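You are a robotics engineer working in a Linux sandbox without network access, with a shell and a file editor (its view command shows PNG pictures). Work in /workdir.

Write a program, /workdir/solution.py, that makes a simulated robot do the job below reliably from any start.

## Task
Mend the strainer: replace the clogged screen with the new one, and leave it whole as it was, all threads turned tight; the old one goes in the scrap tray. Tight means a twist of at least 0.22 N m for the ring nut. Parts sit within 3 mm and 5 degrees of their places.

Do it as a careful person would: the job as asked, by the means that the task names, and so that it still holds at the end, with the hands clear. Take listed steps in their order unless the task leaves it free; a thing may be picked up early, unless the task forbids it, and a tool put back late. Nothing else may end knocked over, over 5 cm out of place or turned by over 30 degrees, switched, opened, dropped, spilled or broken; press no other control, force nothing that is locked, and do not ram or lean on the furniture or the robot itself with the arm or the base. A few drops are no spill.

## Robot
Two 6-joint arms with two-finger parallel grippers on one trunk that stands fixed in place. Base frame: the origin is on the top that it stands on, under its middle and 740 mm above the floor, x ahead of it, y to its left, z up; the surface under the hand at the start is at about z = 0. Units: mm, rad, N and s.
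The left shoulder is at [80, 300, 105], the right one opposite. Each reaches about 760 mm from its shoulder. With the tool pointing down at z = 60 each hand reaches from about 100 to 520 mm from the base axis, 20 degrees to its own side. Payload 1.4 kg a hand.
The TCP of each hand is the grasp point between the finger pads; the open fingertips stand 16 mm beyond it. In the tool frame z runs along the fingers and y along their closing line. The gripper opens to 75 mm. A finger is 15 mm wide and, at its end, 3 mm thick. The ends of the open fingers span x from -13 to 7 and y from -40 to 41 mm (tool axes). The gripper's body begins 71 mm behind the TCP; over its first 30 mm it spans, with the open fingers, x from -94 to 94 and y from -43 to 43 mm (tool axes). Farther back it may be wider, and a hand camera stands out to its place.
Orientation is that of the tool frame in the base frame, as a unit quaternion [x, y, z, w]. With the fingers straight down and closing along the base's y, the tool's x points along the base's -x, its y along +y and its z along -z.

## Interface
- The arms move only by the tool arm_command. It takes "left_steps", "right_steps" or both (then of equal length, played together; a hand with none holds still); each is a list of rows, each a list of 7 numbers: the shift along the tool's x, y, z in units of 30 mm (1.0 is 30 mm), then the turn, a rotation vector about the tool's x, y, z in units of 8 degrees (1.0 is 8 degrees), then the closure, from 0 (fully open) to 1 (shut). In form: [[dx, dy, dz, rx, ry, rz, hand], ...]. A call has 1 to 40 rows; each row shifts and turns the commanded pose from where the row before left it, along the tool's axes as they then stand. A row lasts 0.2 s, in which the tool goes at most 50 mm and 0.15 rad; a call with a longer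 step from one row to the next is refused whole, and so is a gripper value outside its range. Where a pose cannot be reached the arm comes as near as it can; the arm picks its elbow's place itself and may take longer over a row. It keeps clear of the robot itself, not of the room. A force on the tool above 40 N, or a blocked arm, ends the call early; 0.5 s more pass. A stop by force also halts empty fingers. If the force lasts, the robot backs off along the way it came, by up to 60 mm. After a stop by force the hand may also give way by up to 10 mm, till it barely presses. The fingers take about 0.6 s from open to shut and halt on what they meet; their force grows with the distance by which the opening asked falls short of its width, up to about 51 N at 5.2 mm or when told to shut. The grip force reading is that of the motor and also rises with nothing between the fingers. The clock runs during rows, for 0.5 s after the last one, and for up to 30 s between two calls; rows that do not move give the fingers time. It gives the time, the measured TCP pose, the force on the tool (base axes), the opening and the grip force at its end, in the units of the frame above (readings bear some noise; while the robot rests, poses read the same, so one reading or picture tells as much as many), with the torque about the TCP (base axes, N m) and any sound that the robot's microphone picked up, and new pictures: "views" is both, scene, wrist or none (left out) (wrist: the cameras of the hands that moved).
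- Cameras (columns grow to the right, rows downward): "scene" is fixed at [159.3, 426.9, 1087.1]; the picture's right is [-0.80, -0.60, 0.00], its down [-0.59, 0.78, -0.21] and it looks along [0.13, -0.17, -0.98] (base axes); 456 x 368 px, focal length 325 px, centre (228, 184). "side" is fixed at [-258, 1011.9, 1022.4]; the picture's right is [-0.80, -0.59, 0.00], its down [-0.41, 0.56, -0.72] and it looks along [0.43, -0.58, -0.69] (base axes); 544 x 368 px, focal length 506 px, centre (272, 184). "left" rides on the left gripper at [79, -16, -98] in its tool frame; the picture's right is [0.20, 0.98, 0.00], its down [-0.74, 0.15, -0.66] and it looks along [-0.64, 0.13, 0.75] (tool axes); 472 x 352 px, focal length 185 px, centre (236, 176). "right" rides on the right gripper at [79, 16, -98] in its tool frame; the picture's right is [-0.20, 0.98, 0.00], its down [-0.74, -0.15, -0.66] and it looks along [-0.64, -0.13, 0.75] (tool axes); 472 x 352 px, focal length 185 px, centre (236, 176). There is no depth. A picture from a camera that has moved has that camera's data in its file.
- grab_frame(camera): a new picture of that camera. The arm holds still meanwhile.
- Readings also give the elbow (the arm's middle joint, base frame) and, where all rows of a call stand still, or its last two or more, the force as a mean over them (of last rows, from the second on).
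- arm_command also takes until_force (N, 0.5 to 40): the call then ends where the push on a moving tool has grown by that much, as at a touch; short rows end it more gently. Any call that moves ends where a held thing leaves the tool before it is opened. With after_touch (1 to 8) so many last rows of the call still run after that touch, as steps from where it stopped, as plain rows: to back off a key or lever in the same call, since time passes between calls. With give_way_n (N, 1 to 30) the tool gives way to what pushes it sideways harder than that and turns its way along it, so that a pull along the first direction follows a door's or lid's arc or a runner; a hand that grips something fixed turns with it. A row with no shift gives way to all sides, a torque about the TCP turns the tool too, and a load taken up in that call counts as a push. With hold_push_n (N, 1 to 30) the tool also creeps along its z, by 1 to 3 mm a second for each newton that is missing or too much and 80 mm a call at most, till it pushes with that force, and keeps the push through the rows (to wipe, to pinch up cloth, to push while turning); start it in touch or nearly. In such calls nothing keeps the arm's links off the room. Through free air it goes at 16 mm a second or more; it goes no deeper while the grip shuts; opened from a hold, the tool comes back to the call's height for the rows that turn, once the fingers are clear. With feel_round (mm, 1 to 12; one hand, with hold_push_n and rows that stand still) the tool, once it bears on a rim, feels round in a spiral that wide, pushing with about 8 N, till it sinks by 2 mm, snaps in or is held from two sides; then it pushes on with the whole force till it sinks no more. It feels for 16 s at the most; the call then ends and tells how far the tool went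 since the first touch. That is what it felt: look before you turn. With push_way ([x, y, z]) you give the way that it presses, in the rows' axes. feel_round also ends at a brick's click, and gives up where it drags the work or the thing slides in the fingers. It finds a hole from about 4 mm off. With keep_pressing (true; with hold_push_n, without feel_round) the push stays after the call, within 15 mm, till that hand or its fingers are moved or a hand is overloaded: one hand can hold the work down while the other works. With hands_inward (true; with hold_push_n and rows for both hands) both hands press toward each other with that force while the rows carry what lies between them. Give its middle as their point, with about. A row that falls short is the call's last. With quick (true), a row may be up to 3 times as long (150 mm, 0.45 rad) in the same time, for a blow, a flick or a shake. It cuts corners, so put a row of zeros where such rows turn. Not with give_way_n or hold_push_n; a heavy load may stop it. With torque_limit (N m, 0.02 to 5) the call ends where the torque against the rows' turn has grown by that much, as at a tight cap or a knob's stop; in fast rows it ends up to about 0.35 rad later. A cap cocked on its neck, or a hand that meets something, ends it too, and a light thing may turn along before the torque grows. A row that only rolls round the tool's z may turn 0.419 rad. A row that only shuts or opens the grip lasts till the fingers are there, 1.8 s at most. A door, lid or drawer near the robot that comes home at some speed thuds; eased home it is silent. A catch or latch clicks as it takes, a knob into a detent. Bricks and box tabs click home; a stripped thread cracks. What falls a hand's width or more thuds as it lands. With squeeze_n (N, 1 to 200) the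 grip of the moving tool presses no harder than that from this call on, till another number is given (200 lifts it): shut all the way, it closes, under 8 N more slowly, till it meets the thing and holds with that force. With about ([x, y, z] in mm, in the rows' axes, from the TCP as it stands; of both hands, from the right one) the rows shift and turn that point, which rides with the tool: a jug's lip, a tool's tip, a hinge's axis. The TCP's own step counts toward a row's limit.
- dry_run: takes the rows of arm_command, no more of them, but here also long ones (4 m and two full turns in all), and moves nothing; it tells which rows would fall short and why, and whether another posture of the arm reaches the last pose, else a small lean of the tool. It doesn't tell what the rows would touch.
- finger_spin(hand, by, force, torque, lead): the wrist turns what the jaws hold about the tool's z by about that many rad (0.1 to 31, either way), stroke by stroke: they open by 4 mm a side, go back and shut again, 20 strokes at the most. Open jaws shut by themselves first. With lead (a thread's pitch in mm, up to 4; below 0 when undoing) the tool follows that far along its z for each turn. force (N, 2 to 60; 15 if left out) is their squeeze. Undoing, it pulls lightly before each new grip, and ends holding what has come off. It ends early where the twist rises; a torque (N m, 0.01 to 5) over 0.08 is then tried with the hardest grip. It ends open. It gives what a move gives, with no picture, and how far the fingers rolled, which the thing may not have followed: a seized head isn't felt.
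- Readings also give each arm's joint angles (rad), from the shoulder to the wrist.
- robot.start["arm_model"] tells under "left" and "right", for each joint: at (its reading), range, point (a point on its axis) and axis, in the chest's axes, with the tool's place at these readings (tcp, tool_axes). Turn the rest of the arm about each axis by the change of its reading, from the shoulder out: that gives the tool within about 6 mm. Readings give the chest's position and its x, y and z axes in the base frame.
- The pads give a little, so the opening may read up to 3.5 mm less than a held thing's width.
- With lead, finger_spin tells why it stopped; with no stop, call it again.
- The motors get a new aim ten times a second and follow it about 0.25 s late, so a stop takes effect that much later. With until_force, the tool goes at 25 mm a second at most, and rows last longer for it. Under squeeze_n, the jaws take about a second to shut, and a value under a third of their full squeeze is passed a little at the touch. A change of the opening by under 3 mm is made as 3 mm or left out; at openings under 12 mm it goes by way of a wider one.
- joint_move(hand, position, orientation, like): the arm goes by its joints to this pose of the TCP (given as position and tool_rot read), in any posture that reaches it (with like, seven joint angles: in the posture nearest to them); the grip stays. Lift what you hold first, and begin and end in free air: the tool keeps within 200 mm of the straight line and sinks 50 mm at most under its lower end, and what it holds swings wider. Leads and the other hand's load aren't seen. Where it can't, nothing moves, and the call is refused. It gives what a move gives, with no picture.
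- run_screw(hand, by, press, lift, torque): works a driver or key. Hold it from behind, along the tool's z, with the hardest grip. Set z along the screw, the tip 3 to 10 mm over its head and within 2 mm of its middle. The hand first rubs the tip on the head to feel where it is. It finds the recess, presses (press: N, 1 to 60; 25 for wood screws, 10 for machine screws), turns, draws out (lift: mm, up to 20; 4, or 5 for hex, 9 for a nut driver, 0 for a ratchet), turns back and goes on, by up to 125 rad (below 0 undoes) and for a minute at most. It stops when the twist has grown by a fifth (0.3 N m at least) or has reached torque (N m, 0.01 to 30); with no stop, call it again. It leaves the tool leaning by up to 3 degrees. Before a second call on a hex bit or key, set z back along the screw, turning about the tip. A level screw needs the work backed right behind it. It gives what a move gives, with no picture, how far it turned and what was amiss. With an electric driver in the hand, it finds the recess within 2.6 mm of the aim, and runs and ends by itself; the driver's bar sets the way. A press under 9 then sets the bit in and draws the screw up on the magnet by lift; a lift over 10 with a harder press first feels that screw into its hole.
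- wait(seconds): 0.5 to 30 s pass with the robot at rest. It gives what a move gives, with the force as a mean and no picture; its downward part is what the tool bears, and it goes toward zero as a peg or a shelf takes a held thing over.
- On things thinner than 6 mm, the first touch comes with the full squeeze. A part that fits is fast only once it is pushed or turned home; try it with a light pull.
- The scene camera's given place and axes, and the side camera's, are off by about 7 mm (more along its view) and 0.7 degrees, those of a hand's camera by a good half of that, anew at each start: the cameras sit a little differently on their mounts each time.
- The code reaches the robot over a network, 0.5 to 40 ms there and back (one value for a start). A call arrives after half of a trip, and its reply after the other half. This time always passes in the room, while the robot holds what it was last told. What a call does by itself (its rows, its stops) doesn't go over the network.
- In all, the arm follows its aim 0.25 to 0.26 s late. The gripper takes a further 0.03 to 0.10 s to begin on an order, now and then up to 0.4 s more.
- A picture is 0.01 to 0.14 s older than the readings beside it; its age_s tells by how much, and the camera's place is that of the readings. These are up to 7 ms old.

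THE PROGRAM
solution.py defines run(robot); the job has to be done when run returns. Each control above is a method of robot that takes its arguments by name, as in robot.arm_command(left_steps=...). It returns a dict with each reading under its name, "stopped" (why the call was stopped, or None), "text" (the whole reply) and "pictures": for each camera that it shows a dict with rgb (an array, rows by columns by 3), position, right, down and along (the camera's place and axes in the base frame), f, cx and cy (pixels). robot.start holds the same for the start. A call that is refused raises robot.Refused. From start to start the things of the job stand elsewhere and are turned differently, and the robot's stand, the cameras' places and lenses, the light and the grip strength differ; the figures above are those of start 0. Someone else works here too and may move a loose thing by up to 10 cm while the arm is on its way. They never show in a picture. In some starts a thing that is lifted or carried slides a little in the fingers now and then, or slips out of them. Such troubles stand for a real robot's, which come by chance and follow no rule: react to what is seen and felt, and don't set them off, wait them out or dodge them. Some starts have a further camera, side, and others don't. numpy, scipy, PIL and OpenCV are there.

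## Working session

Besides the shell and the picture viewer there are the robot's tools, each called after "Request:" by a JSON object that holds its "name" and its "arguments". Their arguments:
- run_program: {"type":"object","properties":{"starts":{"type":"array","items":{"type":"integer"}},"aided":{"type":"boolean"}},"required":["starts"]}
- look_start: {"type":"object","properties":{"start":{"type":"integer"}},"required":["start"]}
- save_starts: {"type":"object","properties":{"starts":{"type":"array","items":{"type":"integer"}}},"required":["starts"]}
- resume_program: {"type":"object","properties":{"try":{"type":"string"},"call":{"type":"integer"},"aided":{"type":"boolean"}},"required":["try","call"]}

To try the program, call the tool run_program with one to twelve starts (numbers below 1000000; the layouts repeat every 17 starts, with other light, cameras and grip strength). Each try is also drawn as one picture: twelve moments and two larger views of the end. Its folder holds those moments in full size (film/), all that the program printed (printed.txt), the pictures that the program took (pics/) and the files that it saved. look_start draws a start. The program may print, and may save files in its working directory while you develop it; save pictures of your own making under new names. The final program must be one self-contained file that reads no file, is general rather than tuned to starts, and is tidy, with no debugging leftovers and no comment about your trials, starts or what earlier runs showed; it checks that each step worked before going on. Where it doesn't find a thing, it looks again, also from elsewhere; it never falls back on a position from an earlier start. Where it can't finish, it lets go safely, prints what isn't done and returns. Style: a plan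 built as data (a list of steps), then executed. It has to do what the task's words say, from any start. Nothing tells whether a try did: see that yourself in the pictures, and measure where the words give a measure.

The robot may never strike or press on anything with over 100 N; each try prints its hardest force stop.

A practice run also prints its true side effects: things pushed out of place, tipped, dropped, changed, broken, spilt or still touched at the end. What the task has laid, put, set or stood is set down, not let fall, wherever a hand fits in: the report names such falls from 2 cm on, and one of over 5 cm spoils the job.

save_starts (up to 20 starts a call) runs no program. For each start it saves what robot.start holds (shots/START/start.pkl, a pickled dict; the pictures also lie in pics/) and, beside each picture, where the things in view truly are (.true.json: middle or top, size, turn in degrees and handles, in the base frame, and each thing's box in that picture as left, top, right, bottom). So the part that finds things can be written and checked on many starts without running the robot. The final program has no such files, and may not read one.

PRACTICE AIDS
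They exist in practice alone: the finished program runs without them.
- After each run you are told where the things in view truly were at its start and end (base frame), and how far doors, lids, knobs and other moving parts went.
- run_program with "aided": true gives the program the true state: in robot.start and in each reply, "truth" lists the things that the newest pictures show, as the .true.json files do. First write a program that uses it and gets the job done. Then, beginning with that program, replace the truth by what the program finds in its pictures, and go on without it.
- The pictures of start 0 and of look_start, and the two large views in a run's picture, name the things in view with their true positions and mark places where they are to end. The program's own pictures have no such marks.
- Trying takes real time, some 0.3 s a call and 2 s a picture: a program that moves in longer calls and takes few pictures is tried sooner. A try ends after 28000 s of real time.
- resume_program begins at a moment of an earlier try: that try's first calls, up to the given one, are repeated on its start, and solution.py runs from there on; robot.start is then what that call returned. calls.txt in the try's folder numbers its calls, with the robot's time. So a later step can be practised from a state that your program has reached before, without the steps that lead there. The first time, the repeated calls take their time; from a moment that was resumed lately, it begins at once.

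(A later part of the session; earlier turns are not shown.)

```bash
cd /workdir; grep -n -B14 -A3 "left the tool" runs/029_start42/log.txt | cut -c1-250; echo ======; grep -n "FAULT\|Trouble\|left the tool" runs/029_start44/log.txt | cut -c1-200 | head -30; awk '/> bring bowl strainer/{c++} c>=1' runs/029_start44/log.txt | grep -v "  part\|cam \[" | head -120 | cut -c1-250
```

```text
119-  > choose_grip bowl [366.2  77.   58. ] [296.2 197.    0. ]
120-  < choose_grip (0.35,0) 
121-  > travel [366.2  77.  160. ] R
122-   65 t142 n5 P [366.9  76.3 158.7] lag [ 1.7  0.2 -1.3] F [1.8, -0.7, 0.7] Tz -0.01 gap 74.6 
123-  > sight
124-   66 look left scre[375, 291, 39] y-64 t0 stra[354, 71, 93] y-135 t0 ring[354, 71, 70] y-94 t0 clog[354, 71, 83] y-135 t0 scra[163, -120, 20] y-135 t0
125-     cam [0.1 0.2 0.5 0.1 0.3 0.3] {plate:(49,1.00)}
126-  < sight view 
127-  67 t143 n3 P [367.1  75.3 109.1] lag [ 1.9 -0.9  0.1] F [2.0, -0.3, 1.0] Tz -0.04 gap 74.6 
128-  68 t144 n1 P [366.3  76.6 107.5] lag [ 1.8 -1.  -1.4] F [1.1, -0.7, 1.4] Tz 0.02 gap 74.6 
129-  > close_on bowl
130-   69 t147 n1 P [365.8  77.5 108.7] lag [ 1.3 -0.1 -0.3] F [0.1, 0.2, 0.7] Tz 0.0 gap 39.7 
131-  < close_on None {bowl:hand[16.7 -0.  47.8][-19.6   0.  -53.8]}
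132-  70 t149 n8 P [365.2  79.  131.3] lag [ 0.7  1.4 -1.6] F [1.1, -1.0, 0.2] Tz -0.01 gap 39.7 
133:  71 t151 n8 P [364.9  78.4 195.5] lag [ 0.4  0.8 -3.5] F [1.3, -0.2, 0.9] Tz 0.0 gap 15.7 stopped in row 7 (left hand): the held thing left the tool; the commanded pose is now the measured one
134-  72 t152 n3 P [365.   78.5 195.4] lag [ 0.1  0.1 -0.1] F [0.0, 0.8, -0.1] Tz -0.01 gap 0.0 
135-  ! Trouble the bowl slipped out of the fingers
136- ! Trouble the bowl slipped out of the fingers
======
135:  ** FAULT after close_on
141:  ! Trouble the bowl slipped out of the fingers
142: ! Trouble the bowl slipped out of the fingers
418:   179 t287 n14 P [326.7 244.  139.4] lag [-11.  102.4 -50.5] F [-0.3, 1.2, -0.4] Tz -0.04 gap 19.7 stopped in row 6 (left hand): the held thing left the tool; the commanded pose is now the measur
420:   ! Trouble the bowl slipped out of the fingers
421:  ! Trouble the bowl slipped out of the fingers
422: ! Trouble the bowl slipped out of the fingers
491:   198 t315 n14 P [324.5 232.1 138.6] lag [-12.1  89.5 -53.1] F [-0.8, 0.0, 0.3] Tz 0.01 gap 8.5 stopped in row 6 (left hand): the held thing left the tool; the commanded pose is now the measured 
493:   ! Trouble the bowl slipped out of the fingers
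494:  ! Trouble the bowl slipped out of the fingers
495: ! Trouble the bowl slipped out of the fingers
528:  ! Trouble the bowl isn't found where it can be taken
529: ! Trouble the bowl isn't found where it can be taken
560:  ! Trouble the bowl isn't found where it can be taken
561: ! Trouble the bowl isn't found where it can be taken
592:  ! Trouble the bowl isn't found where it can be taken
593: ! Trouble the bowl isn't found where it can be taken
624:  ! Trouble the bowl isn't found where it can be taken
625: ! Trouble the bowl isn't found where it can be taken
> bring bowl strainer
 > keep_track
  166 look scene scre[350, 151, 83] y-158 t0 stra[335, 352, 35] y-49 t0 ring[334, 352, 10] y-5 t0 clog[333, -75, 43] y-116 t0 scra[350, -120, 20] y-90 t0
 > pick_up bowl [337.4 141.8  58. ]
  > withdraw
  > approach bowl [337.4 141.8  58. ]
   > choose_grip bowl [320.4 341.9   0. ] [337.4 141.8  58. ]
   < choose_grip (0.35,0) 
   > travel [320.4 341.9 126. ] R
    167 t275 n13 P [319.7 339.7 124.7] lag [-0.7 -2.2 -1.3] F [2.7, -0.7, 1.0] Tz -0.06 gap 74.8 
   > spot bowl
    168 look left scre[350, 151, 83] y-158 t0 stra[335, 352, 35] y-49 t0 ring[334, 352, 10] y-5 t0 clog[333, -75, 43] y-116 t0
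   < spot True {bowl:table[320.1 344.    0.4][ 0.   0.  57.3]}
   169 t276 n3 P [319.3 340.7  92.6] lag [-0.8 -3.2 -0.8] F [4.0, 1.4, 1.4] Tz -0.07 gap 74.8 
   > spot bowl
    170 look left scre[350, 151, 83] y-158 t0 stra[335, 352, 35] y-49 t0 ring[334, 352, 10] y-5 t0 clog[333, -75, 43] y-116 t0
   < spot True {bowl:table[319.3 342.9   0. ][ 0.   0.  57.3]}
   171 t278 n3 P [319.6 340.1  52.9] lag [ 0.4 -2.8  1.9] F [1.3, -0.3, 1.0] Tz 0.01 gap 74.8 
   172 t278 n1 P [318.4 341.2  50.8] lag [-0.6 -3.9  1.3] F [-0.1, -0.3, 0.0] Tz 0.02 gap 74.8 
   173 t279 n1 P [317.9 342.8  48.2] lag [-1.9 -3.7 -1.5] F [-2.1, -0.6, 0.4] Tz 0.03 gap 74.8 
   174 t280 n1 P [320.2 344.   50.1] lag [-0.6 -2.5 -1.9] F [-0.8, -1.1, -2.1] Tz 0.01 gap 74.8 
   175 t280 n1 P [319.5 342.7  50.3] lag [-0.5 -2.9 -2.5] F [-0.7, -0.1, -0.2] Tz 0.02 gap 74.8 
   > spot bowl
    176 look left scre[350, 151, 83] y-158 t0 stra[335, 352, 35] y-49 t0 ring[334, 352, 10] y-5 t0 clog[333, -75, 43] y-116 t0
   < spot True {bowl:table[320.1 342.5   0.7][ 0.   0.  57.3]}
  < approach True {bowl:table[320.1 342.5   0.7][ 0.   0.  57.3]}
  > close_on bowl
   177 t283 n1 P [319.5 342.7  50.3] lag [-0.5 -2.9 -2.5] F [0.2, -0.2, -0.5] Tz 0.03 gap 40.0 
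  < close_on None {bowl:hand[16.2 -0.  46.9][-19.3  -0.  -53.9]}
  178 t285 n5 P [317.8 342.8  75.3] lag [-1.7 -3.2 -5. ] F [-0.4, -0.7, -0.7] Tz 0.06 gap 40.0 
 < pick_up None {bowl:hand[16.2 -0.  46.9][-19.3  -0.  -53.9]}
 > fit bowl
  > roll_at [337.4 141.8  58. ] bowl 0.34
  < roll_at 0 
  > travel [336.9 142.1 189.6] R
   179 t287 n14 P [326.7 244.  139.4] lag [-11.  102.4 -50.5] F [-0.3, 1.2, -0.4] Tz -0.04 gap 19.7 stopped in row 6 (left hand): the held thing left the tool; the commanded pose is now the measured one
   180 t288 n3 P [326.7 244.4 139.7] lag [0.  0.4 0.3] F [0.2, -0.4, -0.6] Tz -0.04 gap 0.0 
   ! Trouble the bowl slipped out of the fingers
  ! Trouble the bowl slipped out of the fingers
 ! Trouble the bowl slipped out of the fingers
> empty_hand
> get_free
 > withdraw
  181 t289 n1 P [326.7 244.  139.7] lag [0.  0.  0.3] F [0.3, 0.7, -0.2] Tz 0.02 gap 74.5 
  182 t290 n3 P [325.6 244.1 165.1] lag [-1.   0.1 -0.4] F [-1.0, 1.5, -1.5] Tz -0.01 gap 74.5 
> bring bowl strainer
 > search bowl
  > come_over_strainer
   > travel [337.4 141.8 165. ] R
    183 t292 n9 P [338.3 144.3 164.8] lag [ 0.9  2.5 -0.2] F [-1.5, 2.5, -0.9] Tz 0.01 gap 74.5 
  > seated_height bowl
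   > sight
    184 look left scre[350, 151, 83] y-158 t0 stra[335, 287, 35] y-62 t0 ring[335, 287, 10] y-19 t0 clog[333, -75, 43] y-116 t0 scra[350, -120, 20] y-90 t0
   < sight view 
  > step_aside left 1.75
   > travel [ 24.4 496.8 200. ] R
    185 t298 n24 P [ 23.7 495.3 199.9] lag [-0.7 -1.5 -0.1] F [0.6, 0.4, -0.5] Tz 0.04 gap 74.5 
  186 look scene scre[350, 151, 83] y-158 t0 stra[335, 287, 35] y-62 t0 ring[335, 287, 10] y-19 t0 clog[333, -75, 43] y-116 t0
  > travel [315.5 271.1 150. ] R
   187 t303 n20 P [314.8 271.3 150.7] lag [-0.7  0.2  0.7] F [0.2, -0.3, 0.1] Tz 0.0 gap 74.5 
  > spot bowl
   188 look left scre[350, 151, 83] y-158 t0 stra[335, 287, 35] y-62 t0 ring[335, 287, 10] y-19 t0 clog[333, -75, 43] y-116 t0 scra[350, -120, 20] y-90 t0
  < spot True {bowl:table[321.4 278.9   0.2][ 0.   0.  57.3]}
 < search table[321.4 278.9   0.2][ 0.   0.  57.3] {bowl:table[321.4 278.9   0.2][ 0.   0.  57.3]}
 > keep_track
  189 look scene scre[350, 151, 83] y-158 t0 stra[335, 287, 35] y-62 t0 ring[335, 287, 10] y-19 t0 clog[333, -75, 43] y-116 t0 scra[350, -120, 20] y-90 t0
 > pick_up bowl [337.4 141.8  58. ]
  > withdraw
  > approach bowl [337.4 141.8  58. ]
   > choose_grip bowl [321.4 278.9   0. ] [337.4 141.8  58. ]
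   < choose_grip (0.35,-0.80) 
   > travel [321.4 278.9 126. ] R
    190 t306 n11 P [322.1 277.5 126.7] lag [ 0.6 -1.3  0.8] F [-2.2, -0.3, -1.2] Tz -0.08 gap 74.5 
   > spot bowl
    191 look left scre[350, 151, 83] y-158 t0 stra[335, 287, 35] y-62 t0 ring[335, 287, 10] y-19 t0 clog[333, -75, 43] y-116 t0 scra[350, -120, 20] y-90 t0
   < spot True {bowl:table[321.1 279.6   0.5][ 0.   0.  57.3]}
   192 t307 n3 P [321.1 278.9  95.5] lag [ 0.  -0.7  2. ] F [0.2, -0.2, 0.9] Tz 0.01 gap 74.5 
   > spot bowl
    193 look left scre[350, 151, 83] y-158 t0 stra[335, 287, 35] y-62 t0 ring[335, 287, 10] y-19 t0 clog[333, -75, 43] y-116 t0 scra[350, -120, 20] y-90 t0
   < spot True {bowl:table[321.3 280.    0.4][ 0.   0.  57.3]}
   194 t308 n3 P [321.  280.2  53.8] lag [-0.3  0.2  2.4] F [0.6, -0.6, 0.7] Tz 0.03 gap 74.5 
   > spot bowl
    195 look left scre[350, 151, 83] y-158 t0 stra[335, 287, 35] y-62 t0 ring[335, 287, 10] y-19 t0 clog[333, -75, 43] y-116 t0 scra[350, -120, 20] y-90 t0
   < spot True {bowl:table[321.7 279.9   0.4][ 0.   0.  57.3]}
  < approach True {bowl:table[321.7 279.9   0.4][ 0.   0.  57.3]}
  > close_on bowl
   196 t311 n1 P [320.1 280.3  51.8] lag [-1.2  0.3  0.4] F [0.8, 0.1, 2.5] Tz 0.06 gap 39.6 
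  < close_on None {bowl:hand[16.3  0.  48.7][-19.6   0.  -53.8]}
  197 t312 n4 P [317.8 279.7  78.3] lag [-1.9 -0.8 -3.5] F [0.5, -0.2, -1.6] Tz -0.02 gap 39.6 
 < pick_up None {bowl:hand[16.3  0.  48.7][-19.6   0.  -53.8]}
 > fit bowl
  > roll_at [337.4 141.8  58. ] bowl 0.35
  < roll_at 0 
  > travel [336.2 142.5 191.3] R
   198 t315 n14 P [324.5 232.1 138.6] lag [-12.1  89.5 -53.1] F [-0.8, 0.0, 0.3] Tz 0.01 gap 8.5 stopped in row 6 (left hand): the held thing left the tool; the commanded pose is now the measured one
   199 t316 n3 P [324.4 231.9 138.6] lag [-0.1 -0.2  0. ] F [-0.3, -0.5, -0.6] Tz -0.01 gap 0.1 
   ! Trouble the bowl slipped out of the fingers
  ! Trouble the bowl slipped out of the fingers
 ! Trouble the bowl slipped out of the fingers
> empty_hand
> get_free
 > withdraw
  200 t317 n1 P [324.1 231.6 138.6] lag [-0.4 -0.5  0. ] F [-0.6, -0.1, 0.7] Tz -0.01 gap 75.0 
  201 t318 n3 P [323.7 232.2 164.4] lag [-0.3  0.6 -1.3] F [-1.1, 1.1, -0.5] Tz -0.03 gap 75.0 
> bring bowl strainer
 > search bowl
  > come_over_strainer
   > travel [337.4 141.8 165. ] R
    202 t320 n9 P [337.2 142.3 164.7] lag [-0.1  0.5 -0.3] F [-1.5, 1.7, -1.1] Tz 0.0 gap 75.0 
  > seated_height bowl
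   > sight
    203 look left scre[350, 151, 83] y-158 t0 stra[389, 312, 32] y-48 t116 ring[397, 320, 28] y-78 t130 clog[333, -75, 43] y-116 t0 scra[350, -120, 20] y-90 t0
   < sight view 
  > step_aside left 1.75
   > travel [ 24.4 496.8 200. ] R
    204 t326 n24 P [ 25.4 498.1 200.8] lag [1.1 1.3 0.8] F [0.7, 0.4, 0.6] Tz -0.01 gap 75.0 
  205 look scene scre[350, 151, 83] y-158 t0 stra[389, 312, 32] y-48 t116 ring[397, 320, 28] y-78 t130 clog[333, -75, 43] y-116 t0
  > step_aside left -1.00
   > travel [168.1 131.7 200. ] R
    206 t332 n27 P [167.6 131.  200.4] lag [-0.4 -0.7  0.4] F [1.2, 0.9, 1.4] Tz -0.06 gap 75.0 
```

```bash
cd /workdir; ls dev keep; wc -l dev/{head,core,parts,calib,find,arm,job}.py; cat dev/build.sh
```

```text
dev:
__pycache__
ana.py
arm.py
base.py
build.sh
calib.py
core.py
core_old.py
debug.py
e1.py
e2.py
e3.py
e4.py
e5.py
e6.py
e7.py
e8.py
find.py
fing.py
fing2.py
fit0.pkl
fit0.py
fit1.py
fit2.pkl
fit2.py
fit3.py
hand.py
head.py
job.py
kin.py
lib.py
parts.py
replay.py
siA.pkl
spA.pkl
spots21.pkl
sweep.py
sweep2.py
sweep3.py
t_46.py
t_cal.py
t_collect.py
t_collect2.py
t_collect3.py
t_disc.py
t_disc2.py
t_disc3.py
t_disc4.py
t_lag.py
t_lie.py
t_lie2.py
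t_lie3.py
t_ly.py
t_mv.py
t_off.py
t_old.py
t_old2.py
t_re.py
t_reach.py
t_seat.py
t_seat2.py
t_sp.py
t_sp2.py
t_sp3.py
t_sp4.py
t_top.py
t_tray.py
t_v.py
t_yaw.py
vw.py
x1.py
x10.py
x11.py
x12.py
x13.py
x14.py
x15.py
x1fit.py
x2.py
x3.py
x4.py
x5.py
x6.py
x7.py
x8.py
x9.py

keep:
s021.py
v1.py
v2_wip.py
v3_wip.py
v4.py
   50 dev/head.py
  192 dev/core.py
  103 dev/parts.py
   76 dev/calib.py
  134 dev/find.py
  163 dev/arm.py
  755 dev/job.py
 1473 total
#!/bin/bash
# ./build.sh [debug [RUNDIR N]]
cd /workdir/dev
cat head.py core.py parts.py calib.py find.py arm.py job.py > lib.py
cp lib.py ../solution.py
if [ "$1" ]; then cat debug.py >> ../solution.py; fi
if [ "$2" ]; then echo "REPLAY = ('$2', $3)" >> ../solution.py; fi
python -m py_compile ../solution.py && wc -l lib.py
```

```bash
cd /workdir/dev; cat job.py
```

```text
# ---------------------------------------------------------------- the job

Place = namedtuple("Place", "kind foot axis")    # kind: strainer, table, tray, hand (then in the tool frame) or lost


def lean_of(axis):
    """The lean at which a direction in the tool frame stands upright."""
    return np.arctan2(-axis[0], -axis[2])


class Job:
    LEANS = (0.35, 0.45, 0.25, 0.55, 0.15, 0.65, 0.75, 0.05)
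    ROLLS = (0, 0.4, -0.4, 0.8, -0.8, 1.2, -1.2)

    def __init__(self, robot):
        self.robot = robot
        self.hands = [Hand(robot, side) for side in ("left", "right")]
        self.hand = self.hands[0]
        self.centre = self.yaw = self.tray = self.tray_yaw = self.empty_tray = self.scene = self.bare = None
        self.places = {}

    # ------------------------------------------------------------ getting about

    def held(self):
        return next((part for part, place in self.places.items() if place.kind == "hand"), None)

    def idle(self):
        return next(hand for hand in self.hands if hand is not self.hand)

    def obstacles(self, without=None):
        """What stands on the top, as upright cylinders: rows of x, y, radius and height."""
        if self.centre is None:
            return np.array([[0, 0, 0, 0.0]])
        pipe, along = turn(UP * self.yaw)[:, 0], turn(UP * self.tray_yaw)
        rows = [(self.centre, NUT_R, NECK_TOP)] + [(self.centre + s * pipe, 19, 46) for s in (-70, -45, 45, 70)]
        rows += [(self.tray + along @ [s, t, 0], 42, TRAY[2]) for s in (-55, 0, 55) for t in (-30, 30)]
        for part, (kind, foot, axis) in self.places.items():
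            if part is not without and kind != "hand":
                rows += [(foot + axis * s, part.width / 2, foot[2] + axis[2] * s + (1 - axis[2]) * part.width / 2)
                         for s in np.linspace(0, part.length, 4)]
                if part is BOWL:
                    rows.append((foot, NUT_R, foot[2] + 22 + 7 * (1 - axis[2])))
        return np.array([[*c[:2], r, top] for c, r, top in rows])

    def body(self):
        """Points on the hand and on what it holds (tool frame)."""
        X, part = hand_points(self.hand.read("finger_gap")), self.held()
        if part is None:
            return X
        _, foot, axis = self.places[part]
        a = np.arange(8) * np.pi / 4
        ring = np.c_[np.cos(a), np.sin(a), 0 * a] @ frame_of(axis).T
        return np.vstack([X, foot - axis * part.hang + ring * (NUT_R if part is BOWL else part.width / 2),
                          foot + axis * part.length + ring * part.width / 2])

    @staticmethod
    def gaps(X, obstacles):
        """How far points lie beside the obstacles, and how far above them."""
        return np.linalg.norm(X[:, None, :2] - obstacles[:, :2], axis=-1) - obstacles[:, 2], X[:, 2:] - obstacles[:, 3]

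    def clearance(self, P, R, opening, without):
        X = P + hand_points(opening) @ R.T
        return np.maximum(*self.gaps(X, self.obstacles(without))).min()

    def lost(self, part, how):
        """Note that a part has to be looked for, and keep clear of where it may still be."""
        kind, foot, _ = self.places[part]
        self.places[part] = Place("lost", self.hand.pose()[0] * LEVEL + UP * part.seat if kind == "hand" else foot, UP)
        return Trouble(f"the {part.name} {how}")

    def check_hold(self):
        part = self.held()
        if part is None:
            return
        if self.hand.reply["stopped"]:
            self.hand.play([], rest=3)
        if self.hand.read("finger_gap") < part.width - 8:
            raise self.lost(part, "slipped out of the fingers")

    def go(self, poses):
        stopped = self.hand.follow(poses)
        if stopped == SHORT and np.linalg.norm(self.hand.pose()[0] - poses[-1][0]) < 25:
            stopped = self.hand.follow(poses[-1:])
        self.check_hold()
        if stopped:
            raise Trouble(f"the arm {stopped}")

    def move(self, P, R, step=25.0):
        self.go(self.hand.line(P, R, step))

    def travel(self, P, R):
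        """Go to a pose, rising over whatever is in the way."""
        hand, body, obstacles = self.hand, self.body(), self.obstacles()
        way = hand.way(P, R)
        if np.linalg.norm((P - way[0][0]) * LEVEL) > 40:
            hand.trim = np.zeros((2, 3))
        heights = []
        for p, r in way:
            X = p + body @ r.T
            beside, above = self.gaps(X, obstacles)
            camera = hand.camera_from_shoulder(p, r)
            over_shoulder = np.sqrt(100 ** 2 - camera[:2] @ camera[:2]) - camera[2] if np.hypot(*camera[:2]) < 100 else 0
            heights.append(p[2] + np.max(20 - above[beside < 25], initial=max(over_shoulder, 12 - X[:, 2].min(), 0)))
        heights = [max(heights[max(0, k - 1):k + 2]) for k in range(len(way))]

        def upright(p, r, low, high):
            return [(p * LEVEL + UP * z, r) for z in np.linspace(low, high, int(abs(high - low) // 20) + 2)[1:]]

        across = [(p * LEVEL + UP * z, r) for (p, r), z in zip(way[1:], heights[1:])]
        self.go(upright(*way[0], way[0][0][2], heights[0]) + across + upright(P, R, heights[-1], P[2]))

    def over_strainer(self, height, lean, roll=0.0):
        return self.hand.eased(self.centre + UP * height, self.hand.axes_at(self.centre, lean, roll))

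    def step_aside(self, hand, heading=1.75):
        """Draw a hand up and back, and swing it to its own side."""
        way = 1 if hand.side == "left" else -1
        P = hand.chain.base + turn(UP * way * heading) @ [200, 0, 200]
        working, self.hand = self.hand, hand
        try:
            here = hand.pose()[0]
            if self.centre is None and here[2] < 170:
                self.move(here * LEVEL + UP * 200 - 15 * unit((here - hand.chain.base) * LEVEL), hand.axes_at(here, 0.35))
            self.travel(P, hand.axes_at(P, 0.35))
        finally:
            self.hand = working

    # ------------------------------------------------------------ looking from above

    def overhead(self):
        view = View(self.robot.grab_frame(camera="scene")["pictures"]["scene"])
        table = opened(Colours(view).table, 3)
        self.scene, self.bare = view, table if self.bare is None else self.bare | table
        return view

    def overheads(self):
        """Overhead views, with the arm out of the way in one place after another."""
        for heading in (1.75, -1.0, 0.5):
            self.step_aside(self.hand, heading)
            yield self.overhead()

    def room(self, X):
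        """How far points keep from the idle arm, from large things on the top and from its edge."""
        scale = self.scene.f / self.scene.t[2]
        distance = cv2.distanceTransform(closed(opened(self.bare, 7), 160 * scale).astype(np.uint8), cv2.DIST_L2, 5) / scale
        on_top = np.nan_to_num(sample(distance, self.scene.project(X * LEVEL)[None]))[0]
        return np.minimum(on_top, self.idle().radius(X) - 130).min()

    def patches(self, view, part):
        """Where the overhead view has the part's colour on the table top, largest patch first."""
        scale = view.f / view.t[2]
        mask = getattr(Colours(view), part.colour) & closed(self.bare, 60 * scale)
        return [view.at_height(uv, 10 if part is BOWL else 60) * LEVEL for uv in blobs(mask, 40 * scale ** 2, 4000 * scale ** 2)]

    def survey(self):
        self.overhead()
        for hand in self.hands:
            self.step_aside(hand)
        strainer, tray, screen = (0,), (0,), None
        for view in self.overheads():
            strainer = max(strainer, find_strainer(view), key=lambda found: found[0])
            tray = max(tray, (*find_tray(view), view), key=lambda found: found[0])
            screen = next(iter(self.patches(view, NEW_SCREEN)), screen)
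            if strainer[0] > 1.6 and tray[0] > 0.8 and screen is not None:
                break
        if strainer[0] < 1.35 or tray[0] < 0.5 or screen is None:
            raise Trouble("the overhead camera doesn't show the strainer, the tray and the new screen")
        (_, self.centre, self.yaw), (_, self.tray, self.tray_yaw, view) = strainer, tray
        self.empty_tray = tray_floor(view, self.tray, self.tray_yaw)
        self.hand = min(self.hands, key=lambda h: max(1.5 * h.radius(self.centre), h.radius(self.tray), h.radius(screen)))
        self.places = {part: Place("strainer", self.centre + UP * part.seat, UP) for part in (BOWL, OLD_SCREEN)}
        self.places[NEW_SCREEN] = Place("table", screen, UP)

    def keep_track(self):
        """Note loose things that have been moved, as far as the arm lets them be seen."""
        view = self.overhead()
        score, tray, yaw = find_tray(view, self.tray)
        if score > 0.8:
            self.tray, self.tray_yaw = tray, yaw
        for part in (NEW_SCREEN, BOWL):
            kind, foot, axis = self.places[part]
            seen = sorted(self.patches(view, part), key=lambda p: np.linalg.norm(p - foot))
            if kind == "table" and axis[2] > 0.5 and seen and 30 < np.linalg.norm(seen[0] - foot) < 140:
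                self.places[part] = Place(kind, seen[0], axis)

    def tray_filled(self):
        """Whether something dark has come to be in the tray."""
        for view in self.overheads():
            score, tray, yaw = find_tray(view, self.tray)
            if score > 0.5 and 0 < (tray_floor(view, tray, yaw) < 0.75 * self.empty_tray).mean() < 0.35:
                return True
        return False

    # ------------------------------------------------------------ looking from the hand

    def sight(self, nut_top=None, view=None, start=None):
        """Look at the strainer and learn from it where the hand truly is; gives the view, or None."""
        hand, calibration = self.hand, self.hand.calibration
        view = view or hand.look()
        height = 131 if any(place.kind == "strainer" for place in self.places.values()) else NECK_TOP
        doubt = 4 * calibration.doubt(*hand.reading())
        for reaches in ((8, 4, 2), (14, 9, 5, 3, 2))[start is not None:]:
            nudge, information, agree = fit_camera(view, self.centre, self.yaw, height, nut_top, doubt, reaches, start)
            count, share = agree.get("plate", (0, 0))
            if count >= 25 and share > 0.7:
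                calibration.learn(*hand.reading(), *view.nudged(nudge), information)
                return hand.placed(view.picture)
        return None

    def first_sight(self):
        """Find the camera's place from the fingers, then the strainer from its red nut."""
        hand, calibration = self.hand, self.hand.calibration
        picture = hand.look().picture
        mount, share = fit_mount(View(picture, calibration.mount_R, calibration.mount_t), hand.side, hand.read("finger_gap"))
        if share > 0.5:
            calibration.mount_t = mount
        view = hand.placed(picture)
        nut = self.centre + UP * (NUT_TOP - 10)
        for uv in sorted(blobs(Colours(view).red, 150), key=lambda uv: np.linalg.norm(uv - view.project(nut)))[:2]:
            start = np.r_[200 * np.cross(unit(view.rays(uv)), unit(nut - view.t)), 0, 0, 0]
            if self.sight(NUT_TOP, view, start):
                return True
        return False

    def calibrate(self):
        hand = self.hand
        outward = unit((self.centre - hand.chain.base) * LEVEL)
        for back, roll in ((45, 0), (25, 0.5), (25, -0.5)):
            if not hand.calibration.views:
                P = self.centre - min(back, hand.radius(self.centre) - 160) * outward + UP * 205
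                self.travel(P, hand.axes_at(self.centre, 0.35, roll))
                self.first_sight()
        if not hand.calibration.views:
            raise Trouble("the hand's camera doesn't find the strainer")
        for roll in (0.7, -0.7, 0):
            R = hand.axes_at(self.centre, 0.2, roll)
            self.move(self.centre + 15 * R[:, 0] * LEVEL + UP * 172, R)
            self.sight(NUT_TOP)
        if len(hand.calibration.views) < 3:
            raise Trouble("too few views of the strainer's plate")

    def seated_height(self, part):
        """Height of the foot of a part's outline in the strainer, or None if it isn't seen there."""
        view = self.sight() or self.hand.look()
        prior = lambda foot, axis: np.r_[(foot - self.centre - UP * part.seat) / [0.3, 0.3, 30], (axis - UP) / 0.005]
        fits = [fit_part(view, part.colour, part.crown, self.centre + UP * (part.seat + rise), UP, prior, (5, 3, 2))
                for rise in (-6, 0, 6, 12, 20)]
        foot, _, (_, share) = max(fits, key=lambda fit: fit[2][0])
        return foot[2] if share > part.sure and np.linalg.norm((foot - self.centre)[:2]) < 3.5 else None

    def spot(self, part):
        """Measure a part on the top near its known place; gives whether it was seen."""
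        _, foot, axis = self.places[part]
        view, known = self.hand.look(), foot + axis * LEVEL * part.length / 2
        share, foot, axis = find_standing(view, part, known)
        if share <= 0.4 and part is not BOWL:
            share, foot, axis = find_lying(view, part, known)
        if share > 0.4:
            self.places[part] = Place("table", foot, axis)
        return share > 0.4

    def measure_hold(self, view):
        """Measure how the held part sits in the fingers now; gives whether it was seen."""
        part = self.held()
        _, foot, axis = self.places[part]
        P, R = self.hand.pose()
        view = View(view.picture, R.T @ view.R, R.T @ (view.t - P))
        foot = foot - axis * part.hang
        reach, offset = -foot @ axis, np.cross(foot, axis)[1]

        def prior(f, a):
            return np.array([f[1] / 0.7, a[1] / 0.01, (np.cross(f, a)[1] - offset) / 1.0,
                             (-f @ a - reach) / 3, np.cross(a, axis)[1] / 0.05])

        fits = []
        for tilt, slide in ((0, 0), (0, 8), (0.15, 0), (-0.15, 0), (0.15, 10), (-0.15, 10), (0, 16), (0.3, 5), (-0.3, 5)):
            swing = turn([0, tilt, 0])
            fits.append(fit_part(view, part.colour, part.profiles, swing @ (foot - slide * axis), swing @ axis, prior))
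            if fits[-1][2][1] > 0.7:
                break
        foot, axis, (_, share) = max(fits, key=lambda fit: fit[2][1])
        if share > 0.4:
            self.places[part] = Place("hand", foot + axis * part.hang, axis)
        return share > 0.4

    # ------------------------------------------------------------ the nut

    def nut_pose(self, top, roll):
        return self.over_strainer(top - 3, 0, roll)

    def stroke(self, top, rise, start, end, **options):
        count = int(np.ceil(abs(end - start) / 0.125))
        return self.hand.follow([self.nut_pose(top + rise * k, start + (end - start) * k)
                                 for k in np.arange(1, count + 1) / count], **options)

    def come_over_strainer(self):
        self.travel(*self.over_strainer(165, 0.25))

    def reach_nut(self, top, roll):
        self.move(*self.over_strainer(112, 0.1))
        self.sight()
        self.hand.settle(*self.over_strainer(112, 0.1), within=2)
< truncated lines 305-449 >
...("strainer", self.centre + UP * part.seat, UP)
        if part is OLD_SCREEN and self.tray_filled():
            return Place("tray", self.tray, UP)
        taken = np.array([place.foot * LEVEL for other, place in self.places.items() if other is not part] + [self.centre])
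        for view in self.overheads():
            feet = [foot for foot in self.patches(view, part)
                    if self.room(foot[None]) > 50 and (part is not OLD_SCREEN or np.linalg.norm(taken - foot, axis=1).min() > 40)]
            for foot in sorted(feet, key=lambda foot: np.linalg.norm(foot - last.foot))[:3]:
                above = self.hand.eased(foot + UP * 150, self.hand.axes_at(foot, 0.3))
                if self.hand.reaches(*above):
                    self.places[part] = Place("lost", foot, UP)
                    self.travel(*above)
                    if self.spot(part):
                        return self.places[part]
        self.places[part] = last
        raise Trouble(f"the {part.name} isn't found where it can be taken")

    def has_room(self, P, R, part, spare):
        """Whether the hand can take or lay down a lying screen in this pose."""
        hand, opening = self.hand, part.width + LYING_PLAY
        return (self.clearance(P, R, opening, part) > spare and all(hand.reaches(P + UP * z, R) for z in (0, 50))
                and self.room(np.vstack([P + hand_points(opening) @ R.T, hand.wrist(hand.aim_for(P, R)[2])])) > 10 + 2 * spare)

    def lying_grip(self, part):
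        """Pose in which to take a fallen screen, either end of which may become its foot, and the tool's tilt."""
        place = self.places[part]
        ends = [place, Place(place.kind, place.foot + place.axis * part.length, -place.axis)]
        ends.sort(key=lambda end: end.axis @ self.hand.pose()[1][:, 0])
        grips = [(RAISING_TILT, part.grip)] * (part is NEW_SCREEN) + list(product((0.3, 0, 0.5), (39, 24, 54)))
        for spare, (tilt, along), end in product((4, -4), grips, ends):
            P, R = end.foot + end.axis * along, tool_axes(np.arctan2(*end.axis[1::-1]), tilt)
            P[2] = np.clip(P[2], 19, 24)
            if self.has_room(P, R, part, spare):
                self.places[part] = end
                return P, R, tilt
        raise Trouble(f"the {part.name} lies where it can't be gripped")

    def lay_crosswise(self, part, height, tilt, side):
        """Lay the held screen down again, so that it can be taken with the tilt that stands it up."""
        hand = self.hand
        for point in self.free_places(part) + UP * height:
            for roll in (side * np.pi / 2, -side * np.pi / 2):
                if all(self.has_room(point, hand.axes_at(point, lean, roll), part, 15) for lean in (RAISING_TILT, tilt)):
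                    self.travel(point + UP * 14, hand.axes_at(point, tilt, roll))
                    hand.settle(point, hand.axes_at(point, tilt, roll), within=2)
                    return self.release("table")
        raise Trouble(f"there is no place to turn the {part.name} round")

    def take_fallen(self, part):
        """Grip a fallen screen. The clogged one is carried on as it lies; the new one is stood up, in one or two goes."""
        hand = self.hand
        hand.open(part.width + LYING_PLAY)
        P, R, tilt = self.lying_grip(part)
        self.travel(P + UP * 50, R)
        if self.spot(part):
            P, R, tilt = self.lying_grip(part)
            self.travel(P + UP * 50, R)
        if hand.pose()[0][2] > P[2] + 62:
            raise self.lost(part, "lies under something that stops the hand")
        self.move(P + UP * 8, R, step=12)
        hand.settle(P, R, within=2)
        self.close_on(part)
        self.move(P + UP * 45, R, step=10)
        if part is OLD_SCREEN:
            _, foot, axis = self.places[part]
            self.places[part] = Place("hand", foot + (axis * part.length - R[2] * part.width) / 2, R[2])
        elif tilt == RAISING_TILT:
            self.set_down(self.free_place(part, [tilt + np.pi / 2]))
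        else:
            self.lay_crosswise(part, P[2], tilt, np.copysign(1, turn_between(R, hand.axes_at(P, tilt))[2]))

    def approach(self, part, goal):
        """Go down on a part, looking at every stage; gives False if it has to be approached anew."""
        foot = self.places[part].foot * LEVEL
        R = self.hand.axes_at(foot, *self.choose_grip(part, foot, goal))
        self.travel(foot + UP * (part.grip + 75), R)
        for rise, slack in ((42, 30), (0, 12), (None, 6)):
            if not self.spot(part):
                raise self.lost(part, "isn't where it was seen")
            expected, (_, foot, axis) = foot, self.places[part]
            if axis[2] < 0.5 or np.linalg.norm((foot - expected)[:2]) > slack:
                return False
            if rise is not None:
                self.move(foot + UP * (part.grip + rise), R)
            if not rise:
                self.hand.settle(foot + UP * part.grip, R, within=1.5)
        return True

    def pick_up(self, part, goal):
        for _ in range(8):
            self.withdraw()
            if self.places[part].axis[2] < 0.5:
                self.take_fallen(part)
            elif self.approach(part, goal):
                self.close_on(part)
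                P, R = self.hand.pose()
                self.move(P + UP * 30, R, step=10)
            if self.held() is part:
                return
        raise Trouble(f"the {part.name} doesn't stay in one place")

    # ------------------------------------------------------------ setting parts down

    def foot_height(self):
        P, R = self.hand.pose()
        return (P + R @ self.places[self.held()].foot)[2]

    def lower(self, foot, roll=0.0, halt=-np.inf):
        """Lower the held part over a point till it bears on something or is down to halt; gives its foot's height."""
        P, _ = self.holding_pose(foot, roll)
        heights, steered = [self.foot_height()], np.zeros(3)
        while heights[-1] > foot[2] - 12 and len(heights) < 40:
            if heights[-1] < halt or len(heights) > 3 and heights[-3] - heights[-1] < 3:
                return heights[-1]
            steer = np.clip(steered + 0.6 * (P - self.hand.pose()[0]) * LEVEL, -6, 6) - steered
            steered += steer
            self.hand.nudge(steer - UP * 4)
            self.check_hold()
            heights.append(self.foot_height())
        raise Trouble(f"the {self.held().name} met nothing to stand on")

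    def release(self, kind, opening=FULL_OPENING):
        part = self.held()
        P, R = self.hand.pose()
        _, foot, _ = self.places[part]
        self.hand.nudge(UP * np.clip((self.hand.reading()[1] - self.hand.aim_p)[2] - 1, 0, 25), rest=0)
        self.check_hold()
        self.places[part] = Place(kind, self.centre + UP * part.seat if kind == "strainer" else (P + R @ foot) * LEVEL, UP)
        self.hand.open(opening)
        self.move(P + UP * (part.length - part.grip + 35), R, step=12)

    def withdraw(self):
        """Lift the hand clear, opening it first if it holds no part."""
        if self.hand.closure and self.held() is None:
            self.hand.open()
        P, R = self.hand.pose()
        beside, above = self.gaps(P + self.body() @ R.T, self.obstacles())
        rise = max(np.max(20 - above[beside < 25], initial=0), 120 - P[2])
        if rise > 0:
            self.hand.follow(self.hand.line(P + UP * rise, R, 15))

    def free_places(self, part):
        """Bare places on the top, those near the strainer and far from everything else first."""
        X, bare = flatten(self.scene, self.bare, self.centre, 0, 420, 10)
        room = cv2.distanceTransform((bare > 0.5).astype(np.uint8), cv2.DIST_L2, 5).ravel() * 10
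        X = X.reshape(-1, 3)
        apart = self.gaps(X, self.obstacles(part))[0].min(1)
        cost = (np.linalg.norm(X - self.centre, axis=1) + 0.5 * np.abs(self.hand.radius(X) - 300)
                - 3 * np.minimum(room, 90) - 3 * np.minimum(apart, 110))
        usable = np.flatnonzero((room > 45) & (apart > 55) & (np.abs(self.hand.radius(X) - 310) < 130)
                                & (np.linalg.norm(X, axis=1) > 180) & (self.idle().radius(X) > 260))
        return X[usable[np.argsort(cost[usable])]]

    def free_place(self, part, leans):
        """A bare place with room for the hand to stand a part there."""
        for foot in self.free_places(part):
            for lean in leans:
                if (self.clearance(foot + UP * part.grip, self.hand.axes_at(foot, lean), FULL_OPENING, part) > 25
                        and self.can_serve(foot, part, lean)):
                    return foot
        raise Trouble("there is no free place on the top")

    def tray_place(self):
        """A place well inside the tray, on the arm's side."""
        axes = turn(UP * self.tray_yaw)
        inward = np.clip(self.hand.radius(self.tray) - 400, 0, 60) * unit((self.hand.chain.base - self.tray) * LEVEL)
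        return self.tray + axes @ np.clip(inward @ axes, [-42, -18, 0], [42, 18, 0]) + UP * 4

    def set_down(self, foot):
        self.travel(*self.holding_pose(foot + UP * 40))
        if self.measure_hold(self.hand.look()):
            self.move(*self.holding_pose(foot + UP * 18))
        self.lower(foot)
        self.release("table")

    def park(self, part):
        self.set_down(self.free_place(part, [lean_of(self.places[part].axis)]))
        if not self.spot(part):
            raise self.lost(part, "isn't where it was set down")

    def discard(self, part):
        for _ in range(3):
            foot = self.tray_place()
            roll = self.roll_at(foot, part, lean_of(self.places[part].axis)) or 0
            self.travel(*self.holding_pose(foot + UP * 60, roll))
            expected = self.tray
            self.keep_track()
            score, tray, yaw = find_tray(self.hand.look(), self.tray)
            if score > 0.75 and np.linalg.norm(tray - expected) > 25:
                self.tray, self.tray_yaw = tray, yaw
            if np.linalg.norm(self.tray - expected) < 15:
                break
        else:
            raise Trouble("the tray doesn't stay in one place")
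        self.move(*self.holding_pose(foot + UP * 34, roll))
        if self.lower(foot, roll) > 28:
            raise Trouble(f"the {part.name} didn't reach the floor of the tray")
        self.release("tray", 55)
        if not self.tray_filled():
            raise self.lost(part, "isn't seen in the tray")

    def aim_at_seat(self, height, roll):
        if not self.measure_hold(self.sight() or self.hand.look()):
            raise Trouble(f"the {self.held().name} can't be made out in the fingers")
        self.hand.settle(*self.holding_pose(self.centre + UP * height, roll))

    def fit(self, part):
        clear, near = (140, 80) if part is BOWL else (85, 70)
        roll = self.roll_at(self.centre + UP * part.seat, part, lean_of(self.places[part].axis)) or 0
        self.travel(*self.holding_pose(self.centre + UP * clear, roll))
        for offset in ((0, 0), (0, 0), (2.5, 0), (-2.5, 0), (0, 2.5), (0, -2.5)):
            seat = self.centre + [*offset, part.seat]
            self.aim_at_seat(clear, roll)
            if self.lower(seat, roll, halt=near) < near:
                self.aim_at_seat(self.foot_height(), roll)
                self.lower(seat, roll)
                self.hand.nudge(UP * -8)
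                self.check_hold()
                if self.foot_height() < part.seat + 4.5:
                    break
            self.move(*self.holding_pose(self.centre + UP * clear, roll), step=8)
        else:
            raise Trouble(f"the {part.name} doesn't go home")
        self.release("strainer")
        self.come_over_strainer()
        height = self.seated_height(part)
        if height is None:
            raise self.lost(part, "isn't seen in the strainer")
        if abs(height - (NUT_LOOSE - NUT_H if part is BOWL else part.seat)) > 3:
            raise Trouble(f"the {part.name} doesn't sit in its place")

    # ------------------------------------------------------------ the steps

    def bring(self, part, goal):
        """Take a part from wherever it is, and set it down on the table, in the tray or in the strainer."""
        if self.places[part].kind == "lost":
            self.places[part] = self.search(part)
        if self.places[part].kind == "tray":
            return
        if self.held() is None:
            self.keep_track()
            target = {"table": lambda: self.free_place(part, self.LEANS[:3]), "tray": self.tray_place,
                      "strainer": lambda: self.centre + UP * part.seat}[goal]()
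            (self.take_out if self.places[part].kind == "strainer" else self.pick_up)(part, target)
        {"table": self.park, "tray": self.discard, "strainer": self.fit}[goal](part)

    def stand_clear(self):
        self.withdraw()
        self.step_aside(self.hand)

    def empty_hand(self):
        self.check_hold()
        if self.held() is not None:
            self.park(self.held())

    def get_free(self):
        self.withdraw()
        self.hand.anchor()

    def let_go(self):
        """Lower what is still held on to whatever is under it."""
        if self.held() is not None:
            P, R = self.hand.pose()
            self.lower((P + R @ self.places[self.held()].foot) * LEVEL, turn_between(R, self.hand.axes_at(P, 0))[2])
            self.release("table")


PLAN = [
    ("find the strainer, the tray and the new screen", Job.survey, ()),
    ("measure the arm against the strainer", Job.calibrate, ()),
    ("undo the ring nut", Job.undo_nut, ()),
    ("set the bowl and its nut aside", Job.bring, (BOWL, "table")),
    ("put the clogged screen in the scrap tray", Job.bring, (OLD_SCREEN, "tray")),
    ("fit the new screen", Job.bring, (NEW_SCREEN, "strainer")),
    ("put the bowl and its nut back", Job.bring, (BOWL, "strainer")),
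    ("turn the ring nut tight", Job.tighten_nut, ()),
    ("take the hand away", Job.stand_clear, ()),
]
BEFORE_RETRY = [("set down what is held", Job.empty_hand, ()), ("lift the hand clear", Job.get_free, ())]
ON_GIVING_UP = [("let go", Job.let_go, ()), ("take the hand away", Job.stand_clear, ())]
ATTEMPTS = 6


def attempt(job, name, step, arguments):
    """Run one step of a plan; gives whether it worked."""
    try:
        step(job, *arguments)
    except (Trouble, np.linalg.LinAlgError, job.robot.Refused) as trouble:
        print(f"{name}: {trouble}")
        return False
    return True


def run(robot):
    job = Job(robot)
    for index, step in enumerate(PLAN):
        for _ in range(ATTEMPTS):
            if attempt(job, *step):
                break
            for remedy in BEFORE_RETRY:
                attempt(job, *remedy)
        else:
            for remedy in ON_GIVING_UP:
                attempt(job, *remedy)
            print("Not done:", "; ".join(name for name, _, _ in PLAN[index:]))
            return
    print("The strainer is mended.")
```

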